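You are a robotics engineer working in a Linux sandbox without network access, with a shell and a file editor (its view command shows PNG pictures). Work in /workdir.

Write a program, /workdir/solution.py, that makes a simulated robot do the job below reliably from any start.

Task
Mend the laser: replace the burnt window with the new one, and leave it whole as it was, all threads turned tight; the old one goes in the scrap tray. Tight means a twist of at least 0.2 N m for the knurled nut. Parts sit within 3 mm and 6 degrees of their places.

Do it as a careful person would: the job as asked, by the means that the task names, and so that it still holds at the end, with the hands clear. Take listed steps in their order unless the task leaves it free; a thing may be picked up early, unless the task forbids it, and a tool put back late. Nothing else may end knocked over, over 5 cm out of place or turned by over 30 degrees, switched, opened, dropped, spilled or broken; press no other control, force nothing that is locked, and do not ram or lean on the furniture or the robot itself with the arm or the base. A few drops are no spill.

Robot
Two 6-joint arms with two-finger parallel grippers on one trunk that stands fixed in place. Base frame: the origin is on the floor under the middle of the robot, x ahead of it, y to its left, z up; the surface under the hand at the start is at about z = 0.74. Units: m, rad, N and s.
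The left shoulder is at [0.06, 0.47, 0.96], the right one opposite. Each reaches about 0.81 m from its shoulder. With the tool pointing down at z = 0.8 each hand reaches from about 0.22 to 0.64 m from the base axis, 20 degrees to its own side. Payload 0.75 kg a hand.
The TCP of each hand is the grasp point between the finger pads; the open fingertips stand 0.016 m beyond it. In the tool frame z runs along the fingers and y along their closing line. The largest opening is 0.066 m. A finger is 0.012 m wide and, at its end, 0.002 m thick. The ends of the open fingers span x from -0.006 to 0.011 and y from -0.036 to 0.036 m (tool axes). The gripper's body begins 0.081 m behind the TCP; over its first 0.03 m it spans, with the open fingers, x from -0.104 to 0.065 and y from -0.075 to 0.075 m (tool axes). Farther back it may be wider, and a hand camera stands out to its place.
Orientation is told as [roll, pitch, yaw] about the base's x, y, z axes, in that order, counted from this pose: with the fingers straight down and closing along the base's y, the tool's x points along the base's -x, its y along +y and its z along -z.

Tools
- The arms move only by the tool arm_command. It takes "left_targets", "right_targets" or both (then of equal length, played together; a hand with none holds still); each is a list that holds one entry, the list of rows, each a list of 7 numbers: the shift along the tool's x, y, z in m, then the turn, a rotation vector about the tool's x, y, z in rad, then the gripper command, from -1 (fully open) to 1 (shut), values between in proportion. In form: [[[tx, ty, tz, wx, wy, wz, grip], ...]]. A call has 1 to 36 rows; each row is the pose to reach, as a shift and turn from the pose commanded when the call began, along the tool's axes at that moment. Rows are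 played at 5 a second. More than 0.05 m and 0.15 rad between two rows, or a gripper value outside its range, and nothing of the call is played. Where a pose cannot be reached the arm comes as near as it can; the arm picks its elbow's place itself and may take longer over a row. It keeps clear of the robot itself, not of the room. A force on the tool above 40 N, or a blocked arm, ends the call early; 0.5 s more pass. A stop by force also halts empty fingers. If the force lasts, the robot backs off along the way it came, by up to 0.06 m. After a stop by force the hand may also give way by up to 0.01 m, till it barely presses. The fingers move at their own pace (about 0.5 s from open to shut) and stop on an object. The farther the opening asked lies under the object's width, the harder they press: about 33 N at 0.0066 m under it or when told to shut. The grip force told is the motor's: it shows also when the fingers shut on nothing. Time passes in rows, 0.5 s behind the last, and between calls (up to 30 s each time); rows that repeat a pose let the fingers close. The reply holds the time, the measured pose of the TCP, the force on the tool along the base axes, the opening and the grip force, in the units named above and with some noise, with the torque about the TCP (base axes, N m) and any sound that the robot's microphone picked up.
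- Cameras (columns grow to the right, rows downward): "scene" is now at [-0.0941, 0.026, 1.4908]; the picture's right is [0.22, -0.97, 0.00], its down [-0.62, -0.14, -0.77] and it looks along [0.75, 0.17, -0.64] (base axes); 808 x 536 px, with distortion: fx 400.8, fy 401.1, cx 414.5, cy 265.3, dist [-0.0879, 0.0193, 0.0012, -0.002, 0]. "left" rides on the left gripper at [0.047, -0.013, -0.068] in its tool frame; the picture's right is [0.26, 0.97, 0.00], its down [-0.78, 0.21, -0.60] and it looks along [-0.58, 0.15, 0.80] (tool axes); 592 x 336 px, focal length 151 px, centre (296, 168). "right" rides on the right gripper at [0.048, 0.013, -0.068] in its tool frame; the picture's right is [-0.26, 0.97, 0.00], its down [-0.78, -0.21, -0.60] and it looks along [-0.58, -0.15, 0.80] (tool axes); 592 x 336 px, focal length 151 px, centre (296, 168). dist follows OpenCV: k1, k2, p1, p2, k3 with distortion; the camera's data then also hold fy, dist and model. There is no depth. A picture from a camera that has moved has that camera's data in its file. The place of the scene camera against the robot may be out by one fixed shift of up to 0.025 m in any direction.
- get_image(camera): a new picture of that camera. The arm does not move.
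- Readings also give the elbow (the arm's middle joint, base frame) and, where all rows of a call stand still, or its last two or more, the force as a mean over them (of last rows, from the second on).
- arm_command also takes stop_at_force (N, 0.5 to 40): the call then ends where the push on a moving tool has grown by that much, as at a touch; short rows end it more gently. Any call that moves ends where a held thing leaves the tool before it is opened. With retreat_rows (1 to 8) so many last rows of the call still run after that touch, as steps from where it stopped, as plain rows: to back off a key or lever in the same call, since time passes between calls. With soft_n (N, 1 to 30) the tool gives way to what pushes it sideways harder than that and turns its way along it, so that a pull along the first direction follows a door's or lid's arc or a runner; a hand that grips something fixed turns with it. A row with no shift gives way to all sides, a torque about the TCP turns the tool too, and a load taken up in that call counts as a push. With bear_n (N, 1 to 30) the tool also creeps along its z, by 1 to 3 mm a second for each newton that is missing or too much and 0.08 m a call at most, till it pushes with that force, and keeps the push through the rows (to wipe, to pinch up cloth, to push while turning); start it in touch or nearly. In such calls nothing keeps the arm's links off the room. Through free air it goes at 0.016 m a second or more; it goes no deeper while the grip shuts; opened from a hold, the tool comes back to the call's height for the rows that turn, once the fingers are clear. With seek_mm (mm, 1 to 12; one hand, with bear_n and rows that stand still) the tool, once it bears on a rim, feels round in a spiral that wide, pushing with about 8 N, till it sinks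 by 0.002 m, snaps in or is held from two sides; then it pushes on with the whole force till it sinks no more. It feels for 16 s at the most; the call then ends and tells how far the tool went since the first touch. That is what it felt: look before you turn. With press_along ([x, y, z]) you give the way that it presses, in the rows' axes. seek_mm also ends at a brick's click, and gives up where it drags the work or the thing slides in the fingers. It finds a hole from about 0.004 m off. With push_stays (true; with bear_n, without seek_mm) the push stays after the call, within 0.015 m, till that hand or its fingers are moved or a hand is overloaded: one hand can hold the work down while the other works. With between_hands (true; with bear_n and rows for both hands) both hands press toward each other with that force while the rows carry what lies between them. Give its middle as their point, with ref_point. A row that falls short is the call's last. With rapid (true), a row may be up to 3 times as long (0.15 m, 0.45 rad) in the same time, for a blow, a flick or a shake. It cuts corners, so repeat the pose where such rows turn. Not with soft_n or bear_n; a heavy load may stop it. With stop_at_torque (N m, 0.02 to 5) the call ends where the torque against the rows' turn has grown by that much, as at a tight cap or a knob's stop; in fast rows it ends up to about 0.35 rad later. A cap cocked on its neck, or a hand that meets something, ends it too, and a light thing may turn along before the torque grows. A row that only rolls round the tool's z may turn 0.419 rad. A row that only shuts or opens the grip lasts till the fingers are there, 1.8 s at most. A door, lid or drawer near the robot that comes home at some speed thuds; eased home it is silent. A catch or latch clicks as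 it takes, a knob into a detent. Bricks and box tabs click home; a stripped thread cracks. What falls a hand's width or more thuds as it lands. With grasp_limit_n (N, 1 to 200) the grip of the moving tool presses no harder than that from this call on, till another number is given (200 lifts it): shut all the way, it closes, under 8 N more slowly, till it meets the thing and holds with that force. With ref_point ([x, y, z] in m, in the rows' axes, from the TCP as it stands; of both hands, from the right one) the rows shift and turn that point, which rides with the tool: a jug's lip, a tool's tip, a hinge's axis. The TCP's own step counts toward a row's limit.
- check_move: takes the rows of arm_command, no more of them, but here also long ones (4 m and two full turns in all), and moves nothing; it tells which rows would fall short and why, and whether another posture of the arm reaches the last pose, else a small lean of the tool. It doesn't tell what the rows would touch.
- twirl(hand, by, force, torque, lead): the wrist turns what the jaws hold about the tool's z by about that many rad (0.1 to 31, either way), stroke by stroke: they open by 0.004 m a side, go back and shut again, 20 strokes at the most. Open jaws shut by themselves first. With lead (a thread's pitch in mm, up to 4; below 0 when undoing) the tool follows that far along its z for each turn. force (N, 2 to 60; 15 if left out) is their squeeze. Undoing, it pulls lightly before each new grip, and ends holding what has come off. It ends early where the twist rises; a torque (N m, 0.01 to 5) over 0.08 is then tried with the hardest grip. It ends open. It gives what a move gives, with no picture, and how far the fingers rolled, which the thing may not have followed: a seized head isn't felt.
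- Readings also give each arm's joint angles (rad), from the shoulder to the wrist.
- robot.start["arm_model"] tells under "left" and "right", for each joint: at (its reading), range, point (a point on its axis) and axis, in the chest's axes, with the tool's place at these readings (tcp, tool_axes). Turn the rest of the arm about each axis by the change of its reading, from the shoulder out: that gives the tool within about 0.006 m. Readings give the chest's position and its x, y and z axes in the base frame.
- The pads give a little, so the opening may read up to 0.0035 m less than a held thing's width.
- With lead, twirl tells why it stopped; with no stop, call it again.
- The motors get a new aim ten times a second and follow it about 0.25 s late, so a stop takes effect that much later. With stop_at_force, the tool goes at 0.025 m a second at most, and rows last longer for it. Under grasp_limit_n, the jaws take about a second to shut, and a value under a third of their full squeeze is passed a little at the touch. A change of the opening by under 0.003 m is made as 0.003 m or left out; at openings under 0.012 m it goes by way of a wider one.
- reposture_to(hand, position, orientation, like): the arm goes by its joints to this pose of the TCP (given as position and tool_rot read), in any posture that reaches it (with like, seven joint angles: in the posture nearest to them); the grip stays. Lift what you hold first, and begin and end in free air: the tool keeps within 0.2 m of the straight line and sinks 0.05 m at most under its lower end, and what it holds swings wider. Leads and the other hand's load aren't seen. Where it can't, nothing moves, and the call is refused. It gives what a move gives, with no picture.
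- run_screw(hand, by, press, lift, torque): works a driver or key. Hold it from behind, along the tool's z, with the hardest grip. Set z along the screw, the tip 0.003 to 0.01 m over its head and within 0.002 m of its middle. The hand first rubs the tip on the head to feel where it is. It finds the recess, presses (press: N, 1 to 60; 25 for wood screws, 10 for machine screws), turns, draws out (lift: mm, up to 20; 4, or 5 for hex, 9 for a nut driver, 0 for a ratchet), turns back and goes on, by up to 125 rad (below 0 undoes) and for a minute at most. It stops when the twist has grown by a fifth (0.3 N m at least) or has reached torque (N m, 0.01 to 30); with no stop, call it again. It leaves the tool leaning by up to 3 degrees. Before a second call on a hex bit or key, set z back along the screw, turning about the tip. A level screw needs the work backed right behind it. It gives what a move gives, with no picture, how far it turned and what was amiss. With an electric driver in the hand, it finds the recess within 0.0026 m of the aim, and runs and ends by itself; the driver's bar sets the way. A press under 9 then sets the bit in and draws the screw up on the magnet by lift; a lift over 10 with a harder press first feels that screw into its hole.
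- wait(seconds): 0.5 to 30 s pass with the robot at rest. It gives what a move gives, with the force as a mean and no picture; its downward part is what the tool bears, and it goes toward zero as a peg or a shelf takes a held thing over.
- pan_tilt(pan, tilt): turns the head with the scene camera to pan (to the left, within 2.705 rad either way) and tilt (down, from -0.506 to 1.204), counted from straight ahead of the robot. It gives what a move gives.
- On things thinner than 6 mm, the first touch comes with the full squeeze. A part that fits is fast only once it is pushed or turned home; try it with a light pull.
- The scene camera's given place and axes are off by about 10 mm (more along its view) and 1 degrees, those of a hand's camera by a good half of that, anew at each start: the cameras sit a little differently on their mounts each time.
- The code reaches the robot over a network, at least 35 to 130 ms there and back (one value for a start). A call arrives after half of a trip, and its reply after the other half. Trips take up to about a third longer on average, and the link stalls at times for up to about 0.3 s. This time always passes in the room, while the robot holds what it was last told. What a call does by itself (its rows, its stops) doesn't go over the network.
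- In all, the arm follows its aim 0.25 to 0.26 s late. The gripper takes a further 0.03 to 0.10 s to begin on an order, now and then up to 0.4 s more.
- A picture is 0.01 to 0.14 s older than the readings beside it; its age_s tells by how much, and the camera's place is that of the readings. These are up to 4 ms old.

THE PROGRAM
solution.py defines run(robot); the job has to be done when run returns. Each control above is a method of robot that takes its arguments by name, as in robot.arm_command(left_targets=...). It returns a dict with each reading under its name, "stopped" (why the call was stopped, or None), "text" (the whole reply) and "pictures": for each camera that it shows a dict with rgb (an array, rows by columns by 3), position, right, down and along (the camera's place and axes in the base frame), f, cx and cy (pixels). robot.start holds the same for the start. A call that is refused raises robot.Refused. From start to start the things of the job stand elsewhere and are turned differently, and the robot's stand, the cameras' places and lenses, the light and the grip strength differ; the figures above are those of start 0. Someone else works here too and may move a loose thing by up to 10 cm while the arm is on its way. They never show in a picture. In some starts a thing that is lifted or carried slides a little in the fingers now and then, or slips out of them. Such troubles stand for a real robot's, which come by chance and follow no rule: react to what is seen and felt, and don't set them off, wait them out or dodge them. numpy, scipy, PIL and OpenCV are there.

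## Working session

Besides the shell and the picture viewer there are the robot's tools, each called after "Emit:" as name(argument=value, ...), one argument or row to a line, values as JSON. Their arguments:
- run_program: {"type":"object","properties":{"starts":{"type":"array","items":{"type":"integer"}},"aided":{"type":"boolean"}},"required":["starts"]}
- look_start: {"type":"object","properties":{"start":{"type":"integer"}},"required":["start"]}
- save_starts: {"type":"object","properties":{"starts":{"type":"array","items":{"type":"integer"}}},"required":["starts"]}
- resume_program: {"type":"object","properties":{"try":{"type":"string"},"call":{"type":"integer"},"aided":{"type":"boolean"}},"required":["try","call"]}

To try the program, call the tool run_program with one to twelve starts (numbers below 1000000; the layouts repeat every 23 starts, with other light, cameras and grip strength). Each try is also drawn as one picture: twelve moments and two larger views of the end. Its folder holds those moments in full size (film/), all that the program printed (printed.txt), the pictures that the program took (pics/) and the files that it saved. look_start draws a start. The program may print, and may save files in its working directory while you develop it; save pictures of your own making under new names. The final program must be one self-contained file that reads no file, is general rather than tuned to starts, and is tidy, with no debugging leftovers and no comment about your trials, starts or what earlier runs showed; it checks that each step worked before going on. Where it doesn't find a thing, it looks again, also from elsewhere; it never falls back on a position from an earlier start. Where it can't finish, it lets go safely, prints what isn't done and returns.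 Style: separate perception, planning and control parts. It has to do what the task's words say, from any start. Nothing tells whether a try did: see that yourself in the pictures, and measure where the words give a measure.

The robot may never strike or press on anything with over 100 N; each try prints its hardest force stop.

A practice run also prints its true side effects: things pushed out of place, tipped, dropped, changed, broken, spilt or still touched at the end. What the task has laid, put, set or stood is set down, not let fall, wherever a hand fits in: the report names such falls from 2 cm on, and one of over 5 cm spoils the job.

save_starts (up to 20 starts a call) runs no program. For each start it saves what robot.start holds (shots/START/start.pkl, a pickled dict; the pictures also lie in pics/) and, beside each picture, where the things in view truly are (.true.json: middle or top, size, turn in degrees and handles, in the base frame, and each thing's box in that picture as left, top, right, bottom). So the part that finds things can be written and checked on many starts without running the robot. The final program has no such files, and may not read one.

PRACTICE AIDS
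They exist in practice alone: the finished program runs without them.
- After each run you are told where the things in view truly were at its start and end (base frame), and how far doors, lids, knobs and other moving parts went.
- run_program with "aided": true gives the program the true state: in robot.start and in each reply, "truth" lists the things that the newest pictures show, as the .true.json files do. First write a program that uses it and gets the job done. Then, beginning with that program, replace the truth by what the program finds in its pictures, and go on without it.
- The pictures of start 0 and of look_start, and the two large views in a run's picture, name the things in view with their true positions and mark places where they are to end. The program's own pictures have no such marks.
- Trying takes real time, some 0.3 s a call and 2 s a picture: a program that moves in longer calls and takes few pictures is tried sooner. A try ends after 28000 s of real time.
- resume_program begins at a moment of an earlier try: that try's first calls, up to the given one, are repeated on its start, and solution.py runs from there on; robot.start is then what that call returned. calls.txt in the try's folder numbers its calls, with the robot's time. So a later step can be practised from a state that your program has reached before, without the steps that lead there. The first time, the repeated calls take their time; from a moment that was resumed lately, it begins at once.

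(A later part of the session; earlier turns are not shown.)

```bash
cd /workdir; cat dev/src/f_arm.py dev/src/h_job.py
```

```text
# ======================================================================
# Control: one arm
# ======================================================================

# How fast each joint's lead is learnt: in free air, on the studs, against a stop.
FREE = np.array([0.5, 0.7, 0.35, 0.4, 0.35, 0.4])
GUIDED = np.array([0.0, 0.7, 0.3, 0.0, 0.0, 0.0])
BLOCKED = np.zeros(6)


def grip_for(opening):
    return float(np.clip(1 - 2 * opening / FULL_OPENING, -1, 1))


class Arm:
    """Moves a hand to true poses in spite of soft, sticking joints.

    The motors' readings differ from the truth by twist and offset, which
    sightings keep up to date. A joint is ordered past its aim by the sag it has
    shown and, when it has to move, by its play as well. The shoulder can only
    move in jumps, so it stays put while the other joints do the fine work.
    """

    STAY, EASY_ELBOW = 0.011, 1.15
    SAG_PER_KG = np.array([0, -0.03, -0.015, 0, 0, 0])
    PLAY = np.array([0.0015, 0.022, 0.003, 0.003, 0.003, 0.006])
    SMALLEST = np.array([0.0006, 0.003, 0.002, 0.002, 0.002, 0.003])

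    def __init__(self, robot, side):
        self.robot, self.side, self.chain = robot, side, Chain(robot.start, side)
        self.twist, self.offset = np.eye(3), np.zeros(3)
        self.grip, self.mass = -1.0, 0.0
        self.sag, self.play = np.array([0, -0.022, 0, 0, 0, 0]), self.PLAY.copy()
        self._note(robot.start)
        self.order, self.aim = self.angles, self.angles

    def _note(self, reply):
        def value(name):
            return np.array(reply[f"{self.side}_{name}"], float)
        self.reading = pose(value("position"), Rotation.from_euler("xyz", value("tool_rot")).as_matrix() @ TOOL_DOWN)
        self.angles = self.chain.solve(self.reading, value("joint angles")[Chain.JOINTS])
        self.opening, self.force = float(value("width")), value("wrist_force")
        self.torque = value("wrist_torque")

    def anchor(self):
        """Makes the commanded pose a known one."""
        self._note(self.robot.reposture_to(
            hand=self.side, position=self.reading[:3, 3].tolist(),
            orientation=Rotation.from_matrix(self.reading[:3, :3] @ TOOL_DOWN).as_euler("xyz").tolist(),
            like=np.insert(self.order, 2, 0.0).tolist()))

    # ---- readings and truth

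    @property
    def tool(self):
        return self.as_true(self.reading)

    @property
    def aimed(self):
        return self.as_true(self.chain.tool(self.aim)[0])

    @property
    def twisting(self):
        """The clockwise torque that the hand puts on what it holds."""
        return -float(self.torque @ self.reading[:3, 2])

    def as_true(self, T):
        return pose(T[:3, 3] + self.offset, self.twist @ T[:3, :3])

    def as_read(self, T):
        return pose(T[:3, 3] - self.offset, self.twist.T @ T[:3, :3])

    def believe(self, tool):
        """Takes tool as the true pose at the present readings."""
        self.twist = tool[:3, :3] @ self.reading[:3, :3].T
        self.offset = tool[:3, 3] - self.reading[:3, 3]

    def reaches(self, T, **limits):
        return self.chain.reaches(self.as_read(T), **limits)

    # ---- joint orders

    def _play(self, orders, grips, **options):
        """Sends joint orders as rows of allowed length; tells whether all were played."""
        rows, last = [], self.order
        for order, grip in zip(orders, grips):
            order = np.clip(order, self.chain.range[:, 0] + 0.005, self.chain.range[:, 1] - 0.005)
            shift, spin = gap(self.chain.tool(last)[0], self.chain.tool(order)[0])
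            only_roll = not (order - last)[:ROLL].any()
            count = 1 + int(max(np.linalg.norm(shift) / 0.045, np.linalg.norm(spin) / (0.41 if only_roll else 0.145),
                                abs(order - last)[SHOULDER] / 0.07, abs(order - last)[ELBOW] / 0.1))
            rows += [(last + (order - last) * (i + 1) / count, grip) for i in range(count)]
            last = order
        while rows:
            count = next((i for i, row in enumerate(rows[:36]) if abs(row[0] - self.order).sum() > 4.5), 36)
            batch, rows = rows[:count], rows[count:]
            back = inverse(self.chain.tool(self.order)[0])
            steps = [(back @ self.chain.tool(order)[0], grip) for order, grip in batch]
            targets = [[float(v) for v in (*T[:3, 3], *turn_of(T[:3, :3]), grip)] for T, grip in steps]
            reply = self.robot.arm_command(**{f"{self.side}_targets": [targets]}, **options)
            self._note(reply)
            self.order, self.grip = batch[-1]
            if reply["stopped"] or "out of reach" in reply["text"]:
                self.order = self.aim = self.angles
                if "left the tool" in (reply["stopped"] or ""):
                    raise Slipped("it slipped out of the fingers")
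                if "stop_at_torque" not in options or "torque" not in (reply["stopped"] or ""):
                    raise Blocked(f"the {self.side} arm did not get through")
                return False
        return True

    def _follow(self, poses, learn, stay):
        aims = [self.aim]
        for T in poses:
            aims.append(self.chain.solve(self.chain.within_reach(T), aims[-1]))
        aims, before = np.array(aims[1:]), self.angles
        sinking = aims[:, SHOULDER] - before[SHOULDER]
        if sinking.max() < stay and -sinking.min() < (0.06 if self._strained() else stay):
            aims = np.array([self.chain.with_shoulder(aim, before[SHOULDER]) for aim in aims])
        orders, reached, ways = [], before, np.zeros(6)
        for aim in aims:
            moves = abs(aim - reached) > self.SMALLEST
            ways, reached = np.where(moves, np.sign(aim - reached), ways), np.where(moves, aim, reached)
            orders.append(aim + self.sag + ways * self.play)
        slack = (orders[0] - aims[0] + before - self.order)[SHOULDER]
        if abs(slack) > 0.015:
            orders.insert(0, self.order + slack * np.eye(6)[SHOULDER])
        if ways[SHOULDER]:
            orders += [orders[-1], orders[-1], orders[-1] - ways * self.play * np.eye(6)[SHOULDER]]
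        self._play(orders, [self.grip] * len(orders))
        self.aim = aims[-1]
        trail = learn * np.clip(self.aim - self.angles, -0.02, 0.02)
        trail[SHOULDER] *= abs(ways[SHOULDER])
        self.sag = np.clip(self.sag + trail * (1 - 0.25 * abs(ways)), -0.08, 0.05)
        self.play = np.clip(self.play + 0.25 * trail * ways, 0.7 * self.PLAY, 1.4 * self.PLAY)

    def _strained(self):
        """Whether the load is too far out for the shoulder to raise it."""
        return self.mass > 0.35 and self.chain.radius(self.reading) > 0.57

    def _draw_in(self, goal):
        """Shortens a long reach by one joint at a time.

        If the shoulder rises while the nearly straight elbow bends, their
        friction reads as a force that stops the arm.
        """
        aim = self.chain.solve(self.chain.within_reach(goal), self.aim)
        bend = min(aim[ELBOW], self.EASY_ELBOW) - self.aim[ELBOW]
        rise = self.angles[SHOULDER] - aim[SHOULDER]
        if self._strained():
            if rise < 0.06:
                return
            self._follow(self.chain.tuck(self.chain.tool(self.aim)[0], 0.5), BLOCKED, 0.06)
        count = 1 + int(bend / 0.2)
        for part in [bend / count] * count if bend > 0.05 and rise > 2 * self.STAY else ():
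            spare = min(0.15 * part, max(self.aim[ELBOW] - 0.45, 0))
            self._follow(self.chain.arc(self.aim, -0.52 * part, -spare), FREE, 0)
            self._follow(self.chain.arc(self.aim, 0, part + spare), BLOCKED, 3 * self.STAY)

    # ---- moves

    def glide(self, goal, pace=0.03, learn=FREE, stay=STAY):
        """Goes straight to a true pose; the shoulder stays if it would turn by less than stay."""
        if learn is FREE:
            self._draw_in(self.as_read(goal))
        start = self.chain.tool(self.aim)[0]
        self._follow(self.chain.path(start, self.as_read(goal), pace), learn, stay)

    def settle(self, goal, near=1.0 * MM, height=1.5 * MM, level=1.4 * DEG, rounds=8):
        """Repeats the aim until the readings show the hand there."""
        goal = self.as_true(self.chain.within_reach(self.as_read(goal)))
        for left in range(rounds, -1, -1):
            shift, spin = gap(self.tool, goal)
            if np.linalg.norm(shift[:2]) < near and abs(shift[2]) < height and np.linalg.norm(spin) < level:
                return True
            if left:
                self.glide(goal, pace=0.01)
        return False

    def bear(self, mass):
        """Allows for a load of that mass from now on."""
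        self.sag = self.sag + (mass - self.mass) * self.SAG_PER_KG
        self.mass = mass

    def open_to(self, opening):
        """Moves the fingers. A stop by force halts them and eases the arm, so they get a second order."""
        try:
            self._play([self.order] * 2, [grip_for(opening)] * 2)
        except Blocked:
            self._play([self.order] * 2, [grip_for(opening)] * 2)

    def spin(self, by, step=0.4, **options):
        """Rolls the hand about its own axis, clockwise as seen from behind."""
        count = int(abs(by) / step) + 1
        change = -self.chain.sign * by * np.eye(6)[ROLL]
        self.aim = self.aim + change
        orders = [self.order + change * (i + 1) / count for i in range(count)]
        return self._play(orders, [self.grip] * len(orders), **options)


# ======================================================================
# The job
# ======================================================================

class Job:
    """Takes the steps in their order, and takes one again when it has not worked out."""

    TRIES = 6

    def __init__(self, robot):
        self.robot, self.bench, self.scout = robot, Bench(), Scout(robot)
        self.hands = [Hand(robot, side, self.bench) for side in ("left", "right")]
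        bench = self.bench
        self.steps = [("lay the new window ready", self.lay_ready, bench.new)]
        self.steps += [(f"take off the {part.name}", self.take_off, part) for part in (*bench.nuts, bench.nozzle, bench.block)]
        self.steps += [("put the burnt window into the scrap tray", self.scrap, bench.burnt)]
        self.steps += [(f"put on the {part.name}", self.put_on, part) for part in (bench.new, bench.block, bench.nozzle)]
        self.steps += [(f"screw the {nut.name} tight", self.screw_on, nut) for nut in bench.nuts]
        self.steps += [("leave the burnt window in the scrap tray", self.check_scrap, bench.burnt)]

    def run(self):
        try:
            self.prepare()
            while self.steps:
                self.persist(*self.steps[0])
                self.steps.pop(0)
            print("The laser is mended, and the burnt window lies in the scrap tray.")
        except (Trouble, self.robot.Refused) as trouble:
            print(f"Stopped: {trouble}. Not done: " + "; ".join(step[0] for step in self.steps) + ".")
        for hand in self.hands:
            self.clear_away(hand)

    # ---- knowing where things are

    def prepare(self):
        bench = self.bench
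        for hand in self.hands:
            hand.arm.anchor()
            hand.rest()
        bench.place_laser(self.scout.find_laser(bench.laser_things(), bench.nozzle.seat))
        first = self.fitter(bench.nozzle)
        for hand in sorted(self.hands, key=lambda hand: hand is first):
            hand.calibrate()
            self.alone(hand).get_bearings()
        shift = pose((*-first.arm.offset[:2], 0))
        bench.place_laser(shift @ bench.laser)
        self.scout.error = shift @ self.scout.error
        for hand in self.hands:
            hand.arm.believe(shift @ hand.arm.tool)
        for part in (bench.tray, bench.new):
            self.search(part)

    def survey(self):
        for hand in self.hands:
            hand.rest()
        view = self.scout.view()
        self.bench.bare = Overview(view).bare_table()
        return view

    def hand_views(self, part, P, heights):
        """Views of a place from the empty hands, the nearer one first."""
        for hand in self.nearest_first(P):
            for T in () if hand.load else self.bench.hovers(hand.arm, part, P, heights):
                yield self.alone(hand).look_from(T)

    def views(self, part, last):
        """Views of the table: the scene camera's, then the hands' of the last known place and of hidden ones."""
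        yield self.survey()
        x, y = self.bench.laser[:2, 3]
        places = [last[:2, 3], (0.26, 0.15), (0.26, -0.15), (x + 0.07, y - 0.12), (x + 0.07, y + 0.13), (0.4, 0.42), (0.4, -0.42)]
        for P in sorted((pose((*place, TABLE_Z)) for place in places), key=lambda P: apart(P, last)):
            yield from itertools.islice(self.hand_views(part, P, (0.2, 0.26)), 1)

    def inspect(self, part, guess):
        """The pose of a part near a guess, however it lies; None if it is not there."""
        for view in itertools.islice(self.hand_views(part, guess, (0.08, 0.13, 0.2)), 3):
            view.screens += self.bench.things(part)
            found = fit_fallen(view, part, guess)
            if found is not None:
                return found
        return None

    def search(self, part, last=None):
        """Finds out where a part lies; one that was lost over the laser may lie on top of that."""
        bench, rejected = self.bench, []
        heights = (0, bench.stack, STUD_TOP) if last is not None and apart(last, bench.laser) < 0.12 else (0,)
        last = bench.laser if last is None else last
        for view in self.views(part, last):
            for guess, plain in suspects(view, part, bench.things(part, bench.tray), heights, last):
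                in_the_air = guess[2, 3] > TABLE_Z and apart(guess, bench.laser) > 0.075
                if in_the_air or not plain and any(np.linalg.norm(gap(guess, other)[0]) < 0.02 for other in rejected):
                    continue
                found = guess if plain else self.inspect(part, guess)
                if found is not None:
                    part.pose = found
                    return
                rejected.append(guess)
        raise Trouble(f"the {part.name} is nowhere to be seen")

    # ---- who does what

    def nearest_first(self, P):
        return sorted(self.hands, key=lambda hand: hand.arm.chain.radius(P) - 0.02 * hand.sign)

    def fitter(self, part):
        """The hand that is nearest to a part's seat."""
        return self.nearest_first(self.bench.seat(part))[0]

    def alone(self, hand):
        for other in self.hands:
            if other is not hand:
                other.rest()
        return hand

    def holder(self, part):
        return next((hand for hand in self.hands if hand.load is part), None)

    def laser_grip(self, part, P):
        """A grip on a part at P with which its fitter can also put it on the studs."""
        return next(self.bench.grips(self.fitter(part).arm, part, P, self.bench.suits_laser), None)

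    def any_grip(self, part, P, suits=lambda part, grip: True):
        """The nearest hand that can get at a part at P, and its grip."""
        choices = ((hand, grip) for hand in self.nearest_first(P) for grip in self.bench.grips(hand.arm, part, P, suits))
        return next(choices, None)

    def draw_out(self, part):
        """Draws a plate to where a hand can get at it."""
        for hand in self.nearest_first(part.pose) if part.kind is not NUT else ():
            for press, shift in self.bench.drags(hand.arm, part):
                if self.any_grip(part, shifted(part.pose, 0.7 * shift)):
                    self.alone(hand).drag(part, press, shift)
                    return self.search(part, part.pose)
        raise Trouble(f"no hand can get at the {part.name}")

    def get_hold(self, part):
        """The hand that holds a part, after picking it up if need be."""
        if not self.holder(part) and not self.any_grip(part, part.pose):
            self.draw_out(part)
        if not self.holder(part):
            choice = self.any_grip(part, part.pose)
            if choice is None:
                raise Trouble(f"no hand can get at the {part.name}")
            self.alone(choice[0]).pick(part, choice[1])
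        return self.holder(part)

    def reserved(self):
        """The spots that the heavy plates will need when they come off."""
        bench, taken = self.bench, []
        for plate in (plate for plate in (bench.nozzle, bench.block) if plate.seated):
            fitter = self.fitter(plate)
            spots = bench.spots(fitter.arm, plate, plate_grip(plate.kind, fitter.sign), taken)
            taken = taken + [(plate.half, spot) for spot in itertools.islice(spots, 1)]
        return taken

    def park(self, hand):
        """Sets a hand's load down where its fitter can take it, or a nut where it can be turned upright."""
        part, grip = hand.load, inverse(hand.hold)
        for attitude in ways_down(part.kind, grip):
            for reserved in (self.reserved(), []):
                for spot in self.bench.spots(hand.arm, part, grip, reserved, self.fitter(part) is not hand, attitude):
                    if tilt_of(spot) < 0.2 and self.laser_grip(part, settled(spot)) is not None:
                        return hand.lay(spot)
                    if tilt_of(spot) > 0.2 and self.any_grip(part, spot, lambda _, other: slant(other) < STEEPEST):
                        return hand.lay(spot)
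        raise Trouble(f"there is no room for the {part.name}")

    def is_ready(self, part):
        return self.bench.on_table(part) and self.laser_grip(part, part.pose) is not None

    def make_ready(self, part):
        """Moves a loose part by way of the table until its fitter can take it."""
        for _ in range(5):
            if not self.holder(part) and self.is_ready(part):
                return
            self.park(self.get_hold(part))
        raise Trouble(f"the {part.name} lies awkwardly")

    def fetch(self, part):
        """Gets a loose part into the hand that fits it."""
        fitter = self.fitter(part)
        if fitter.load is not part or not self.bench.suits_laser(part, inverse(fitter.hold)):
            self.make_ready(part)
            self.alone(fitter).pick(part, self.laser_grip(part, part.pose))
        return fitter

    # ---- the steps

    def lay_ready(self, part):
        """Moves a part within reach of its fitter, unless the whole laser is still in the way."""
        if self.holder(part) or self.any_grip(part, part.pose):
            self.make_ready(part)
        self.survey()

    def take_off(self, part):
        if part.seated:
            hand = self.alone(self.fitter(part))
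            hand.unscrew(part) if part.kind is NUT else hand.lift_off(part)
        self.make_ready(part)

    def scrap(self, part):
        if part.seated:
            self.alone(self.fitter(part)).lift_off(part)
        if self.holder(part) or not self.bench.in_tray(part):
            self.get_hold(part).lay_in_tray()

    def put_on(self, part):
        if not part.seated:
            self.fetch(part).put_on()

    def screw_on(self, nut):
        if not nut.seated:
            self.fetch(nut).start_nut()
        self.alone(self.fitter(nut)).tighten(nut)

    def check_scrap(self, part):
        if not self.holder(part):
            self.search(self.bench.tray)
            self.search(part, part.pose)
        self.scrap(part)

    # ---- when a step has not worked out

    def persist(self, name, step, part):
        for attempt in range(self.TRIES):
            try:
                if attempt:
                    self.recover(part)
                return step(part)
            except Trouble as trouble:
                if attempt == self.TRIES - 1:
                    raise
                print(f"Could not yet {name}: {trouble}.")

    def recover(self, part):
        """Gets the hands into free air and finds out where the part is now."""
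        bench, hand = self.bench, self.holder(part)
        if hand and hand.holds():
            if apart(hand.arm.tool @ hand.hold, bench.seat(part)) < 0.01 and part.kind is not NUT:
                hand.slide_off()
            part.seated, part.pose = False, None
            if apart(hand.arm.tool, bench.laser) > 0.1:
                self.search(bench.tray)
            return
        last = hand.arm.tool if hand else part.pose
        for hand in self.hands:
            hand.let_go()
            hand.rise()
        if last is None or apart(last, bench.laser) < 0.1:
            part.seated = self.alone(self.fitter(part)).sees_seated(part)
        if part.seated:
            part.pose = bench.seat(part)
        else:
            part.pose = last
            self.search(bench.tray)
            self.search(part, last)

    def clear_away(self, hand):
        """Sets down whatever is still held, and takes the hand away."""
        for move in (lambda: hand.holds() and self.park(hand), hand.let_go, hand.rest):
            try:
                move()
            except (Trouble, self.robot.Refused) as trouble:
                print(f"While clearing away: {trouble}.")


def run(robot):
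    Job(robot).run()
```

```bash
cd /workdir; cat dev/src/g_hand.py
```

```text
# ======================================================================
# Control: what a hand does with the parts
# ======================================================================

class Hand:
    """An arm with its camera; load is the part in its fingers, hold that part's pose in the tool frame."""

    HEADROOM = 28 * MM
    STROKE = 3.1
    STROKE_OPENING = 38 * MM
    TIGHT, TIGHT_ENOUGH = 0.43, 0.3

    def __init__(self, robot, side, bench):
        self.arm, self.bench = Arm(robot, side), bench
        self.eye, self.sign = Eye(robot, self.arm), self.arm.chain.sign
        self.load, self.hold = None, np.eye(4)

    # ---- getting about

    def _go(self, goal, pace=0.01, **limits):
        self.arm.glide(goal, pace)
        return self.arm.settle(goal, **limits)

    def _aloft(self, T):
        """The pose, raised so that the hand and its load clear everything on the table."""
        lowest = (T @ self.hold)[2, 3] if self.load else T[2, 3] - FINGERTIP[2] - 8 * MM
        return shifted(T, UP * max(self.bench.top + self.HEADROOM - lowest, 0))

    def rise(self):
        start = shifted(self.arm.aimed, UP * (self.arm.tool[2, 3] - self.arm.aimed[2, 3]))
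        way = self._aloft(start)[2, 3] - start[2, 3]
        if way > 0.045:
            self.arm.glide(shifted(start, UP * 0.025), 0.008)
        if way > 0.008:
            self.arm.glide(shifted(start, UP * way), 0.02)

    def travel(self, goal):
        """Goes up, over and down to a pose."""
        if apart(self.arm.tool, goal) > 0.02 or np.linalg.norm(gap(self.arm.tool, goal)[1]) > 0.3:
            self.rise()
            self.arm.glide(self._aloft(goal))
        if abs(self.arm.aimed[2, 3] - goal[2, 3]) > MM or apart(self.arm.aimed, goal) > MM:
            self.arm.glide(goal, 0.02)

    def rest(self):
        """Goes aside, out of the other arm's way and of the scene camera's sight."""
        place = (0.29, self.sign * 0.42, 1.05)
        goal = pose(place, self.arm.aimed[:3, :3]) if self.load else hand_pose(place, 0)
        if apart(self.arm.tool, goal) > 0.03:
            self.travel(goal)

    # ---- looking

    def calibrate(self):
        self.arm.open_to(FULL_OPENING)
        for x, y, yaw in ((0.32, 0.25, 0), (0.33, 0.38, 0), (0.3, 0.2, 0.8), (0.3, 0.3, -0.8)):
            self.travel(hand_pose((x, self.sign * y, TABLE_Z + 0.12), self.sign * yaw, (0, 0.25, 0)))
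            if self.eye.calibrate():
                return
        raise Trouble("a hand's camera does not show its fingers")

    def lookout(self, T, swing=0.0):
        """A pose from which the camera has a free sight of the place of T."""
        away = (T[:3, 3] - self.arm.chain.shoulder)[:2]
        place = self.arm.chain.shoulder[:2] + unit(away) * np.clip(np.linalg.norm(away), 0.3, 0.59)
        return hand_pose((*place, TABLE_Z + 0.215), np.arctan2(away[1], away[0]) + self.sign * np.pi / 2 + swing)

    def get_bearings(self):
        """Learns how the readings differ from the truth, from two sightings of the laser that agree."""
        arm, nozzle, beliefs = self.arm, self.bench.nozzle, []
        for swing in (0, 0.6, -0.6, 1.1, -1.1, 0.3):
            self.travel(self.lookout(self.bench.laser, self.sign * swing))
            view = self.eye.view()
            for seen in Overview(view).search(NOZZLE, nozzle.seat[2, 3], 1):
                if apart(seen, nozzle.pose) < 0.07:
                    shift = pose(nozzle.pose[:3, 3] - seen[:3, 3])
                    arm.believe(shift @ arm.tool)
                    view.correct(shift)
            if self.eye.sight(view, self.bench.laser_things(), 0.05, 0.009, tries=10):
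                belief = pose(arm.offset, arm.twist)
                misses = (gap(belief, other) for other in beliefs)
                if any(np.linalg.norm(shift) < 6 * MM and np.linalg.norm(spin) < 2 * DEG for shift, spin in misses):
                    return
                beliefs.append(belief)
        raise Trouble("a hand's camera does not find the laser")

    def look_from(self, T):
        self.arm.open_to(FULL_OPENING)
        self.travel(T)
        return self.eye.view()

    def _check_hold(self, view):
        """Measures how the load sits in the fingers."""
        kind, tool = self.load.kind, self.arm.tool
        if abs(self.arm.opening - kind.width) > 4 * MM:
            raise Slipped("it is not in the fingers")
        doubt = np.array([0.012, 0.002, 0.001, 0.5 * MM, 2 * MM, 3 * MM] if kind is NUT else
                         [0.06, 0.015, 0.015, MM, 3 * MM, 3 * MM])
        for widening, least in ((1, 0.55), (3, 0.55), (1, 0.42)):
            seen = fit_thing(view, kind.shape, tool @ self.hold, doubt * widening, 4 * widening, least)
            if seen is not None:
                self.hold = inverse(tool) @ seen
                view.screens += swollen([(kind.shape, seen)], 1.5 * MM)
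                return view
        raise Trouble("it does not show between the fingers")

    def _sight(self, angle=0.012, distance=2.5 * MM, without=None, needed=True):
        """Corrects the hand's pose by the laser, and measures the hold on its load."""
        view = self._check_hold(self.eye.view()) if self.load else self.eye.view()
        things = self.bench.laser_things(self.load, without)
        if not self.eye.sight(view, things, angle, distance) and needed:
            if not self.eye.sight(view, things, 2 * angle, 2 * distance, 6):
                raise Trouble("the laser does not show under the hand")
        return view

    def _find(self, part, distance, angle):
        """Measures the pose of a part near where it was last seen."""
        view = self._check_hold(self.eye.view()) if self.load else self.eye.view()
        view.screens += self.bench.laser_things(part)
        tipping = 0.01 if part.kind in (NUT, TRAY) else 0.04
        score, seen = fit_loose(view, part.kind, part.pose, [tipping, tipping, angle, distance, distance, 3 * MM], 8)
        if score < (0.4 if part.kind is NUT else 0.52) or not (part.kind is TRAY or Overview(view).shows(part.kind, seen)):
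            raise Trouble(f"the {part.name} is not where it was")
        part.pose = seen

    def sees_seated(self, part):
        """Whether a part sits in its place on the laser, or a nut at least on its stud."""
        seat = self.bench.seat(part)
        guess = shifted(seat, UP * 3 * MM * (part.kind is NUT))
        self.travel(self._aloft(self._over(part)))
        view = self.eye.view()
        view.screens += [(part.kind.shape, guess)]
        self.eye.sight(view, self.bench.laser_things(part), 0.012, 3 * MM)
        view.screens.pop()
        seen = fit_thing(view, part.kind.shape, guess, [0.02, 0.02, 0.005, MM, MM, 4 * MM])
        return (seen is not None and Overview(view).shows(part.kind, seen) and apart(seen, seat) < 4 * MM
                and abs(seen[2, 3] - guess[2, 3]) < (7 if part.kind is NUT else 4) * MM and tilt_of(seen) < 5 * DEG)

    def _over(self, part):
        """The tool's pose on a part in its seat."""
        if part.kind is NUT:
            return stroke_pose(self.arm, self.bench.seat(part)[:3, 3], -1)
        return self.bench.seat(part) @ plate_grip(part.kind, self.sign)

    # ---- gripping and letting go

    def _grip(self, part, goal, opening):
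        """Shuts the fingers on a part, at the right height and on nothing else."""
        arm = self.arm
        for _ in range(3):
            self._go(goal, 0.005, height=MM)
            if abs(arm.tool[2, 3] - goal[2, 3]) < 2 * MM and apart(arm.tool, goal) < 4 * MM:
                arm.open_to(0)
                if abs(arm.opening - part.kind.width) < 2.5 * MM and abs(arm.tool[2, 3] - goal[2, 3]) < 2.3 * MM:
                    self.load, self.hold = part, squared(inverse(arm.tool) @ part.pose)
                    arm.bear(part.kind.mass)
                    return
                too_wide = arm.opening > part.kind.width + 2.5 * MM
                arm.open_to(opening)
                goal = shifted(goal, UP * 1.5 * MM * too_wide)
            arm.glide(backed(goal, 0.012), 0.005)
        raise Trouble(f"the fingers do not get a hold of the {part.name}")

    def let_go(self, opening=FULL_OPENING):
        self.load = None
        self.arm.open_to(opening)
        self.arm.bear(0)

    def holds(self):
        return self.load is not None and abs(self.arm.opening - self.load.kind.width) < 4 * MM

    def _carrying(self, P):
        """The tool's pose that puts the load at P."""
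        return P @ inverse(self.hold)

    def _touch_down(self, goal):
        """Sinks past a pose until the load is stopped; tells how far over it that is."""
        for depth in np.arange(3, 16, 3) * MM:
            self.arm.glide(shifted(goal, -UP * depth), 0.003, BLOCKED)
            above = self.arm.tool[2, 3] - goal[2, 3]
            if above + depth > (3.5 if depth > 4 * MM else 7) * MM:
                break
        return above

    # ---- on the table

    def _close_in(self, part, grip, opening):
        """Brings the hand to just short of its pose on a loose part, measuring that part on the way."""
        self.arm.open_to(opening)
        self.travel(backed(part.pose @ grip, 0.08))
        expected = part.pose
        self._find(part, 10 * MM, 0.08)
        if apart(part.pose, expected) > 0.015 and not self.bench.hand_fits(self.arm, part, part.pose @ grip, opening, 0):
            raise Trouble(f"the {part.name} has been moved")
        self._go(backed(part.pose @ grip, 0.03), near=3 * MM, height=4 * MM)
        self._find(part, 3 * MM, 0.02)

    def pick(self, part, grip):
        opening = self.bench.opening(self.arm, part, part.pose, grip)
        self._close_in(part, grip, opening)
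        self._grip(part, part.pose @ grip, opening)
        if part.kind is not NUT and apart(part.pose, self.bench.laser) < 0.01:
            return self.slide_off()
        self.arm.glide(shifted(self.arm.tool, UP * 0.02), 0.005)
        self._check_hold(self.eye.view())
        part.pose = None

    def drag(self, part, press, shift):
        """Draws a plate along the table with the fingertips on its top."""
        arm, grip = self.arm, inverse(part.pose) @ press
        self._close_in(part, grip, Bench.PRESS_OPENING)
        self._go(shifted(part.pose @ grip, UP * 5 * MM), 0.005, near=2 * MM, height=2.5 * MM)
        self._touch_down(part.pose @ grip)
        pressing = shifted(part.pose @ grip, UP * (arm.tool[2, 3] - (part.pose @ grip)[2, 3] - 8 * MM))
        part.pose = shifted(part.pose, shift)
        arm.glide(shifted(pressing, shift), 0.005, BLOCKED)
        arm.glide(backed(part.pose @ grip, 0.03), 0.008)

    def lay(self, spot):
        """Sets the load down at a pose, lets go and sees that it stays there."""
        part, arm = self.load, self.arm
        self.travel(shifted(self._carrying(spot), UP * 0.03))
        self._check_hold(self.eye.view())
        self._go(shifted(self._carrying(spot), UP * 0.01), near=3 * MM, height=4 * MM)
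        if self._touch_down(self._carrying(spot)) > 8 * MM:
            raise Trouble(f"something lies under the {part.name}")
        part.pose, goal = settled(pose((*(arm.tool @ self.hold)[:2, 3], spot[2, 3]), spot[:3, :3])), self._carrying(spot)
        self.let_go(part.kind.width + Bench.ROOMY[0])
        arm.glide(backed(goal, 0.045), 0.008)
        self._find(part, 5 * MM, 0.04)

    def lay_in_tray(self):
        tray, grip = self.bench.tray, inverse(self.hold)

        def spot():
            middle = level_pose((*tray.pose[:2, 3], TABLE_Z + TRAY_FLOOR), yaw_of(tray.pose))
            for P in sorted((middle, middle @ HALF_TURN), key=lambda P: self.arm.chain.stretch(P @ grip)):
                if self.arm.reaches(P @ grip, stretch=0.6):
                    return P
            raise Trouble("the scrap tray is out of reach")
        self.travel(shifted(self._carrying(spot()), UP * 0.055))
        self._find(tray, 8 * MM, 0.05)
        self.lay(spot())

    # ---- plates on the studs

    def lift_off(self, part):
        """Takes a plate off the studs."""
        arm, goal = self.arm, self._over(part)
        arm.open_to(FULL_OPENING)
        self.travel(self._aloft(goal))
        self._sight(0.025, 5 * MM)
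        self._go(shifted(goal, UP * 0.022), near=2 * MM, height=3 * MM)
        if not Overview(self._sight()).shows(part.kind, part.pose):
            raise Trouble(f"the {part.name} is not on the laser")
        self._grip(part, goal, FULL_OPENING)
        self._check_hold(self.eye.view())
        self.slide_off()

    def slide_off(self):
        """Draws the held plate straight up until it is clear of the studs."""
        part, arm = self.load, self.arm
        P = arm.tool @ self.hold
        seat = self.bench.seat_for(part, inverse(self.hold), arm)
        clear, height, steps = TABLE_Z + STUD_TOP + 8 * MM, P[2, 3], 0
        while P[2, 3] < clear:
            height, steps = min(height + 0.01, P[2, 3] + 0.016), steps + 1
            if steps > 12:
                raise Trouble(f"the {part.name} sticks on the studs")
            arm.glide(self._carrying(shifted(seat, UP * (height - seat[2, 3]))), 0.003, GUIDED)
            P = arm.tool @ self.hold
            if P[2, 3] >= clear:
                self._check_hold(self.eye.view())
                P = arm.tool @ self.hold
        part.seated, part.pose = False, None

    def _line_up_plate(self, goal_at):
        """Brings a plate over the studs; goal_at gives the tool's pose for a height of its underside.

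        The laser is sighted from beside it, where the plate does not hide it.
        """
        aside = np.array([-0.035, 0, 0])
        self.travel(self._aloft(shifted(goal_at(STUD_TOP + 0.03), aside)))
        self._check_hold(self.eye.view())
        self._go(shifted(goal_at(STUD_TOP + 0.02), aside), near=3 * MM, height=4 * MM)
        self._sight(0.02, 4 * MM)
        self._go(shifted(goal_at(STUD_TOP + 0.012), aside / 2), 0.005, near=2 * MM, height=3 * MM)
        self._sight(0.008, 1.5 * MM, needed=False)
        self._go(goal_at(STUD_TOP + 0.008), 0.005, near=1.2 * MM, height=2.5 * MM)
        self._sight(0.003, MM, needed=False)

    def _landings(self, goal_at):
        """Yields the aims for setting the load on the studs' tips: their middle, then round that.

        Before each one the load hangs just over the tips. Where it has come
        down beside its aim, the next aim allows for that.
        """
        arm, name = self.arm, self.load.name
        around, drift = ring_marks((0, 0, 0), 1.3 * MM, 6)[0], np.zeros(3)
        for aside in (*np.zeros((3, 3)), *around[::2], *around[1::2]):
            def aim_at(height, by=aside - drift):
                return shifted(goal_at(height), by)
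            self._go(aim_at(STUD_TOP + 3.5 * MM), 0.003, near=0.7 * MM, height=2 * MM)
            yield aim_at
            drift = drift + 0.5 * (gap(goal_at(STUD_TOP) @ self.hold, arm.tool @ self.hold)[0] - aside) * (1, 1, 0)
            arm.glide(aim_at(STUD_TOP + 5 * MM), 0.004, BLOCKED)
        raise Trouble(f"the {name} does not go onto the studs")

    def put_on(self):
        """Threads the held plate onto the studs and lowers it into its seat."""
        part, arm = self.load, self.arm
        seat = self.bench.seat_for(part, inverse(self.hold), arm)

        def goal_at(height):
            return self._carrying(shifted(seat, UP * (height - part.seat[2, 3])))
        self._line_up_plate(goal_at)
        for aim_at in self._landings(goal_at):
            arm.glide(aim_at(STUD_TOP - 4 * MM), 0.002, GUIDED)
            if arm.tool[2, 3] > aim_at(STUD_TOP - 4.5 * MM)[2, 3]:
                arm.glide(aim_at(STUD_TOP - 9 * MM), 0.003, BLOCKED)
            self._check_hold(self.eye.view())
            P = arm.tool @ self.hold
            if P[2, 3] < TABLE_Z + STUD_TOP - 3.5 * MM and tilt_of(P) < 4 * DEG:
                break
        for height in np.arange(P[2, 3] - TABLE_Z - 8 * MM, part.seat[2, 3] + 2 * MM, -8 * MM):
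            arm.glide(goal_at(height), 0.003, GUIDED)
            if arm.tool[2, 3] > goal_at(height)[2, 3] + 9 * MM:
                raise Trouble(f"the {part.name} sticks on the studs")
        self._check_hold(self.eye.view())
        goal = goal_at(part.seat[2, 3])
        if self._touch_down(goal) > 4 * MM:
            raise Trouble(f"the {part.name} does not go down to its seat")
        part.seated, part.pose = True, seat
        self.let_go()
        arm.glide(shifted(goal, UP * 0.025), 0.008)
        if not self.sees_seated(part):
            raise Trouble(f"the {part.name} does not sit right")

    # ---- nuts on the studs

    def _on_nut(self, nut, way):
        """The tool's pose for a stroke on a nut, which rises half a millimetre with each half turn."""
        return stroke_pose(self.arm, self.bench.seat(nut)[:3, 3] + UP * min(nut.half_turns, 10) * 0.5 * MM, way)

    def _come_over(self, nut, way):
        self.arm.open_to(50 * MM)
        self.travel(self._aloft(self._on_nut(nut, way)))
        self._sight(0.02, 4 * MM)
        self._go(shifted(self._on_nut(nut, way), UP * 0.025), near=2 * MM, height=3 * MM)
        self._sight()
        self._go(self._on_nut(nut, way), 0.006)

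    def _bite(self, nut, way):
        """Shuts the fingers on a nut for the next stroke."""
        self.arm.settle(self._on_nut(nut, way), 1.5 * MM, 2.2 * MM, rounds=5)
        self.arm.open_to(0)
        if abs(self.arm.opening - NUT.width) > 3 * MM:
            raise Trouble(f"the fingers miss the {nut.name}")

    def _comes_free(self, height, pull):
        """Whether the gripped nut rises from a height by more than its thread allows, if need be under a light pull."""
        arm, free = self.arm, height + 2.2 * MM
        start = shifted(arm.aimed, UP * (arm.tool[2, 3] - arm.aimed[2, 3]))
        if arm.tool[2, 3] > free or not pull:
            return arm.tool[2, 3] > free
        with suppress(Blocked):
            arm.glide(shifted(start, UP * 7 * MM), 0.004, BLOCKED, 0)
        if arm.tool[2, 3] > free:
            return True
        with suppress(Blocked):
            arm.glide(start, 0.005, BLOCKED, 0)
        return False

    def unscrew(self, nut):
        arm = self.arm
        self._come_over(nut, -1)
        for _ in range(24):
            self._bite(nut, -1)
            height = arm.tool[2, 3]
            arm.spin(-self.STROKE)
            nut.half_turns += 1
            if nut.half_turns > 8 and self._comes_free(height, nut.half_turns > 10):
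                pads = (arm.tool @ inverse(FROM_PADS))[:3, 3]
                self.load, self.hold = nut, squared(inverse(arm.tool) @ pose(pads - UP * NUT_PADS))
                arm.glide(shifted(arm.aimed, UP * 0.03), 0.004, GUIDED)
                self._check_hold(self.eye.view())
                nut.seated, nut.pose = False, None
                return
            arm.open_to(self.STROKE_OPENING)
            arm.spin(self.STROKE)
        raise Trouble(f"the {nut.name} does not come off")

    def _sight_stud(self, view, nut):
        """Sets the aim right by the stud itself, for the plates lie on the studs with some play."""
        seat, plates = self.bench.seat(nut), self.bench.plates
        view.screens += [(plate.kind.shape, plate.pose) for plate in plates]
        seen = fit_thing(view, STUD_END, seat, [1e-4] * 3 + [1.2 * MM, 1.2 * MM, 0.1 * MM])
        if seen is not None:
            shift = pose(seat[:3, 3] - seen[:3, 3])
            self.arm.believe(shift @ self.arm.tool)
            for plate in plates:
                plate.pose = shift @ plate.pose

    def _line_up_nut(self, goal_at):
        """Brings a nut over its stud; goal_at gives the tool's pose for a height of its underside."""
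        self.travel(self._aloft(goal_at(STUD_TOP + 0.03)))
        self._go(goal_at(STUD_TOP + 0.03), near=4 * MM, height=5 * MM)
        self._sight_stud(self._sight(0.02, 4 * MM), self.load)
        self._go(goal_at(STUD_TOP + 0.012), 0.005, near=2 * MM, height=3 * MM)
        self._sight(0.015, 3 * MM)
        self._go(goal_at(STUD_TOP + 0.006), 0.005, near=1.2 * MM, height=2.5 * MM)
        self._sight(0.008, 1.2 * MM)

    def start_nut(self):
        """Sets the held nut on its stud and gives it the first half turn."""
        nut, arm = self.load, self.arm
        stud = self.bench.seat(nut)[:3, 3] - UP * nut.seat[2, 3]

        def goal_at(height):
            T = stroke_pose(arm, stud + UP * height, 1)
            return shifted(T, stud + UP * height - (T @ self.hold)[:3, 3])
        self._line_up_nut(goal_at)
        for aim_at in self._landings(goal_at):
            arm.glide(aim_at(STUD_TOP - 3 * MM), 0.0015, BLOCKED, 0.04)
            self._touch_down(aim_at(THREAD_START))
            self._sight(0.008, 1.5 * MM)
            P = arm.tool @ self.hold
            if P[2, 3] < TABLE_Z + THREAD_START + 2.5 * MM and apart(P, self.bench.seat(nut)) < 3.5 * MM:
                break
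        arm.spin(self.STROKE, 0.2)
        nut.seated, nut.pose, nut.half_turns = True, self.bench.seat(nut), 12
        self.let_go(self.STROKE_OPENING)
        arm.spin(-self.STROKE)

    def _twist_home(self):
        """Turns a nut that has met resistance on in small steps; tells whether it got tight."""
        twists = [0.0]
        while len(twists) < 20 and twists[-1] < self.TIGHT:
            self.arm.spin(0.05)
            twists.append(self.arm.twisting)
            if len(twists) > 6 and twists[-1] < twists[-6] + 0.04:
                break
        return twists[-1] > self.TIGHT_ENOUGH

    def tighten(self, nut):
        arm = self.arm
        if apart(arm.tool, nut.pose) > 8 * MM or arm.tool[2, 3] > self._on_nut(nut, 1)[2, 3] + 0.01:
            self._come_over(nut, 1)
        for _ in range(24):
            self._bite(nut, 1)
            start = arm.aim[ROLL]
            tight = not arm.spin(self.STROKE, 0.2, stop_at_torque=0.15) and self._twist_home()
            nut.half_turns = 0 if tight else max(nut.half_turns - 1, 0)
            arm.open_to(50 * MM if tight else self.STROKE_OPENING)
            if tight:
                return self._check_nut(nut)
            arm.spin(-abs(arm.aim[ROLL] - start))
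        raise Trouble(f"the {nut.name} does not get tight")

    def _check_nut(self, nut):
        """Sees that a tight nut is right down on the nozzle."""
        self.arm.glide(shifted(self.arm.aimed, UP * 0.025), 0.008)
        view = self._sight(without=nut)
        seen = fit_thing(view, NUT.shape, nut.pose, [0.01, 0.01, 0.001, 0.7 * MM, 0.7 * MM, 3 * MM])
        if seen is None or seen[2, 3] > nut.pose[2, 3] + 3.5 * MM:
            raise Trouble(f"the {nut.name} is not down on the nozzle")
```

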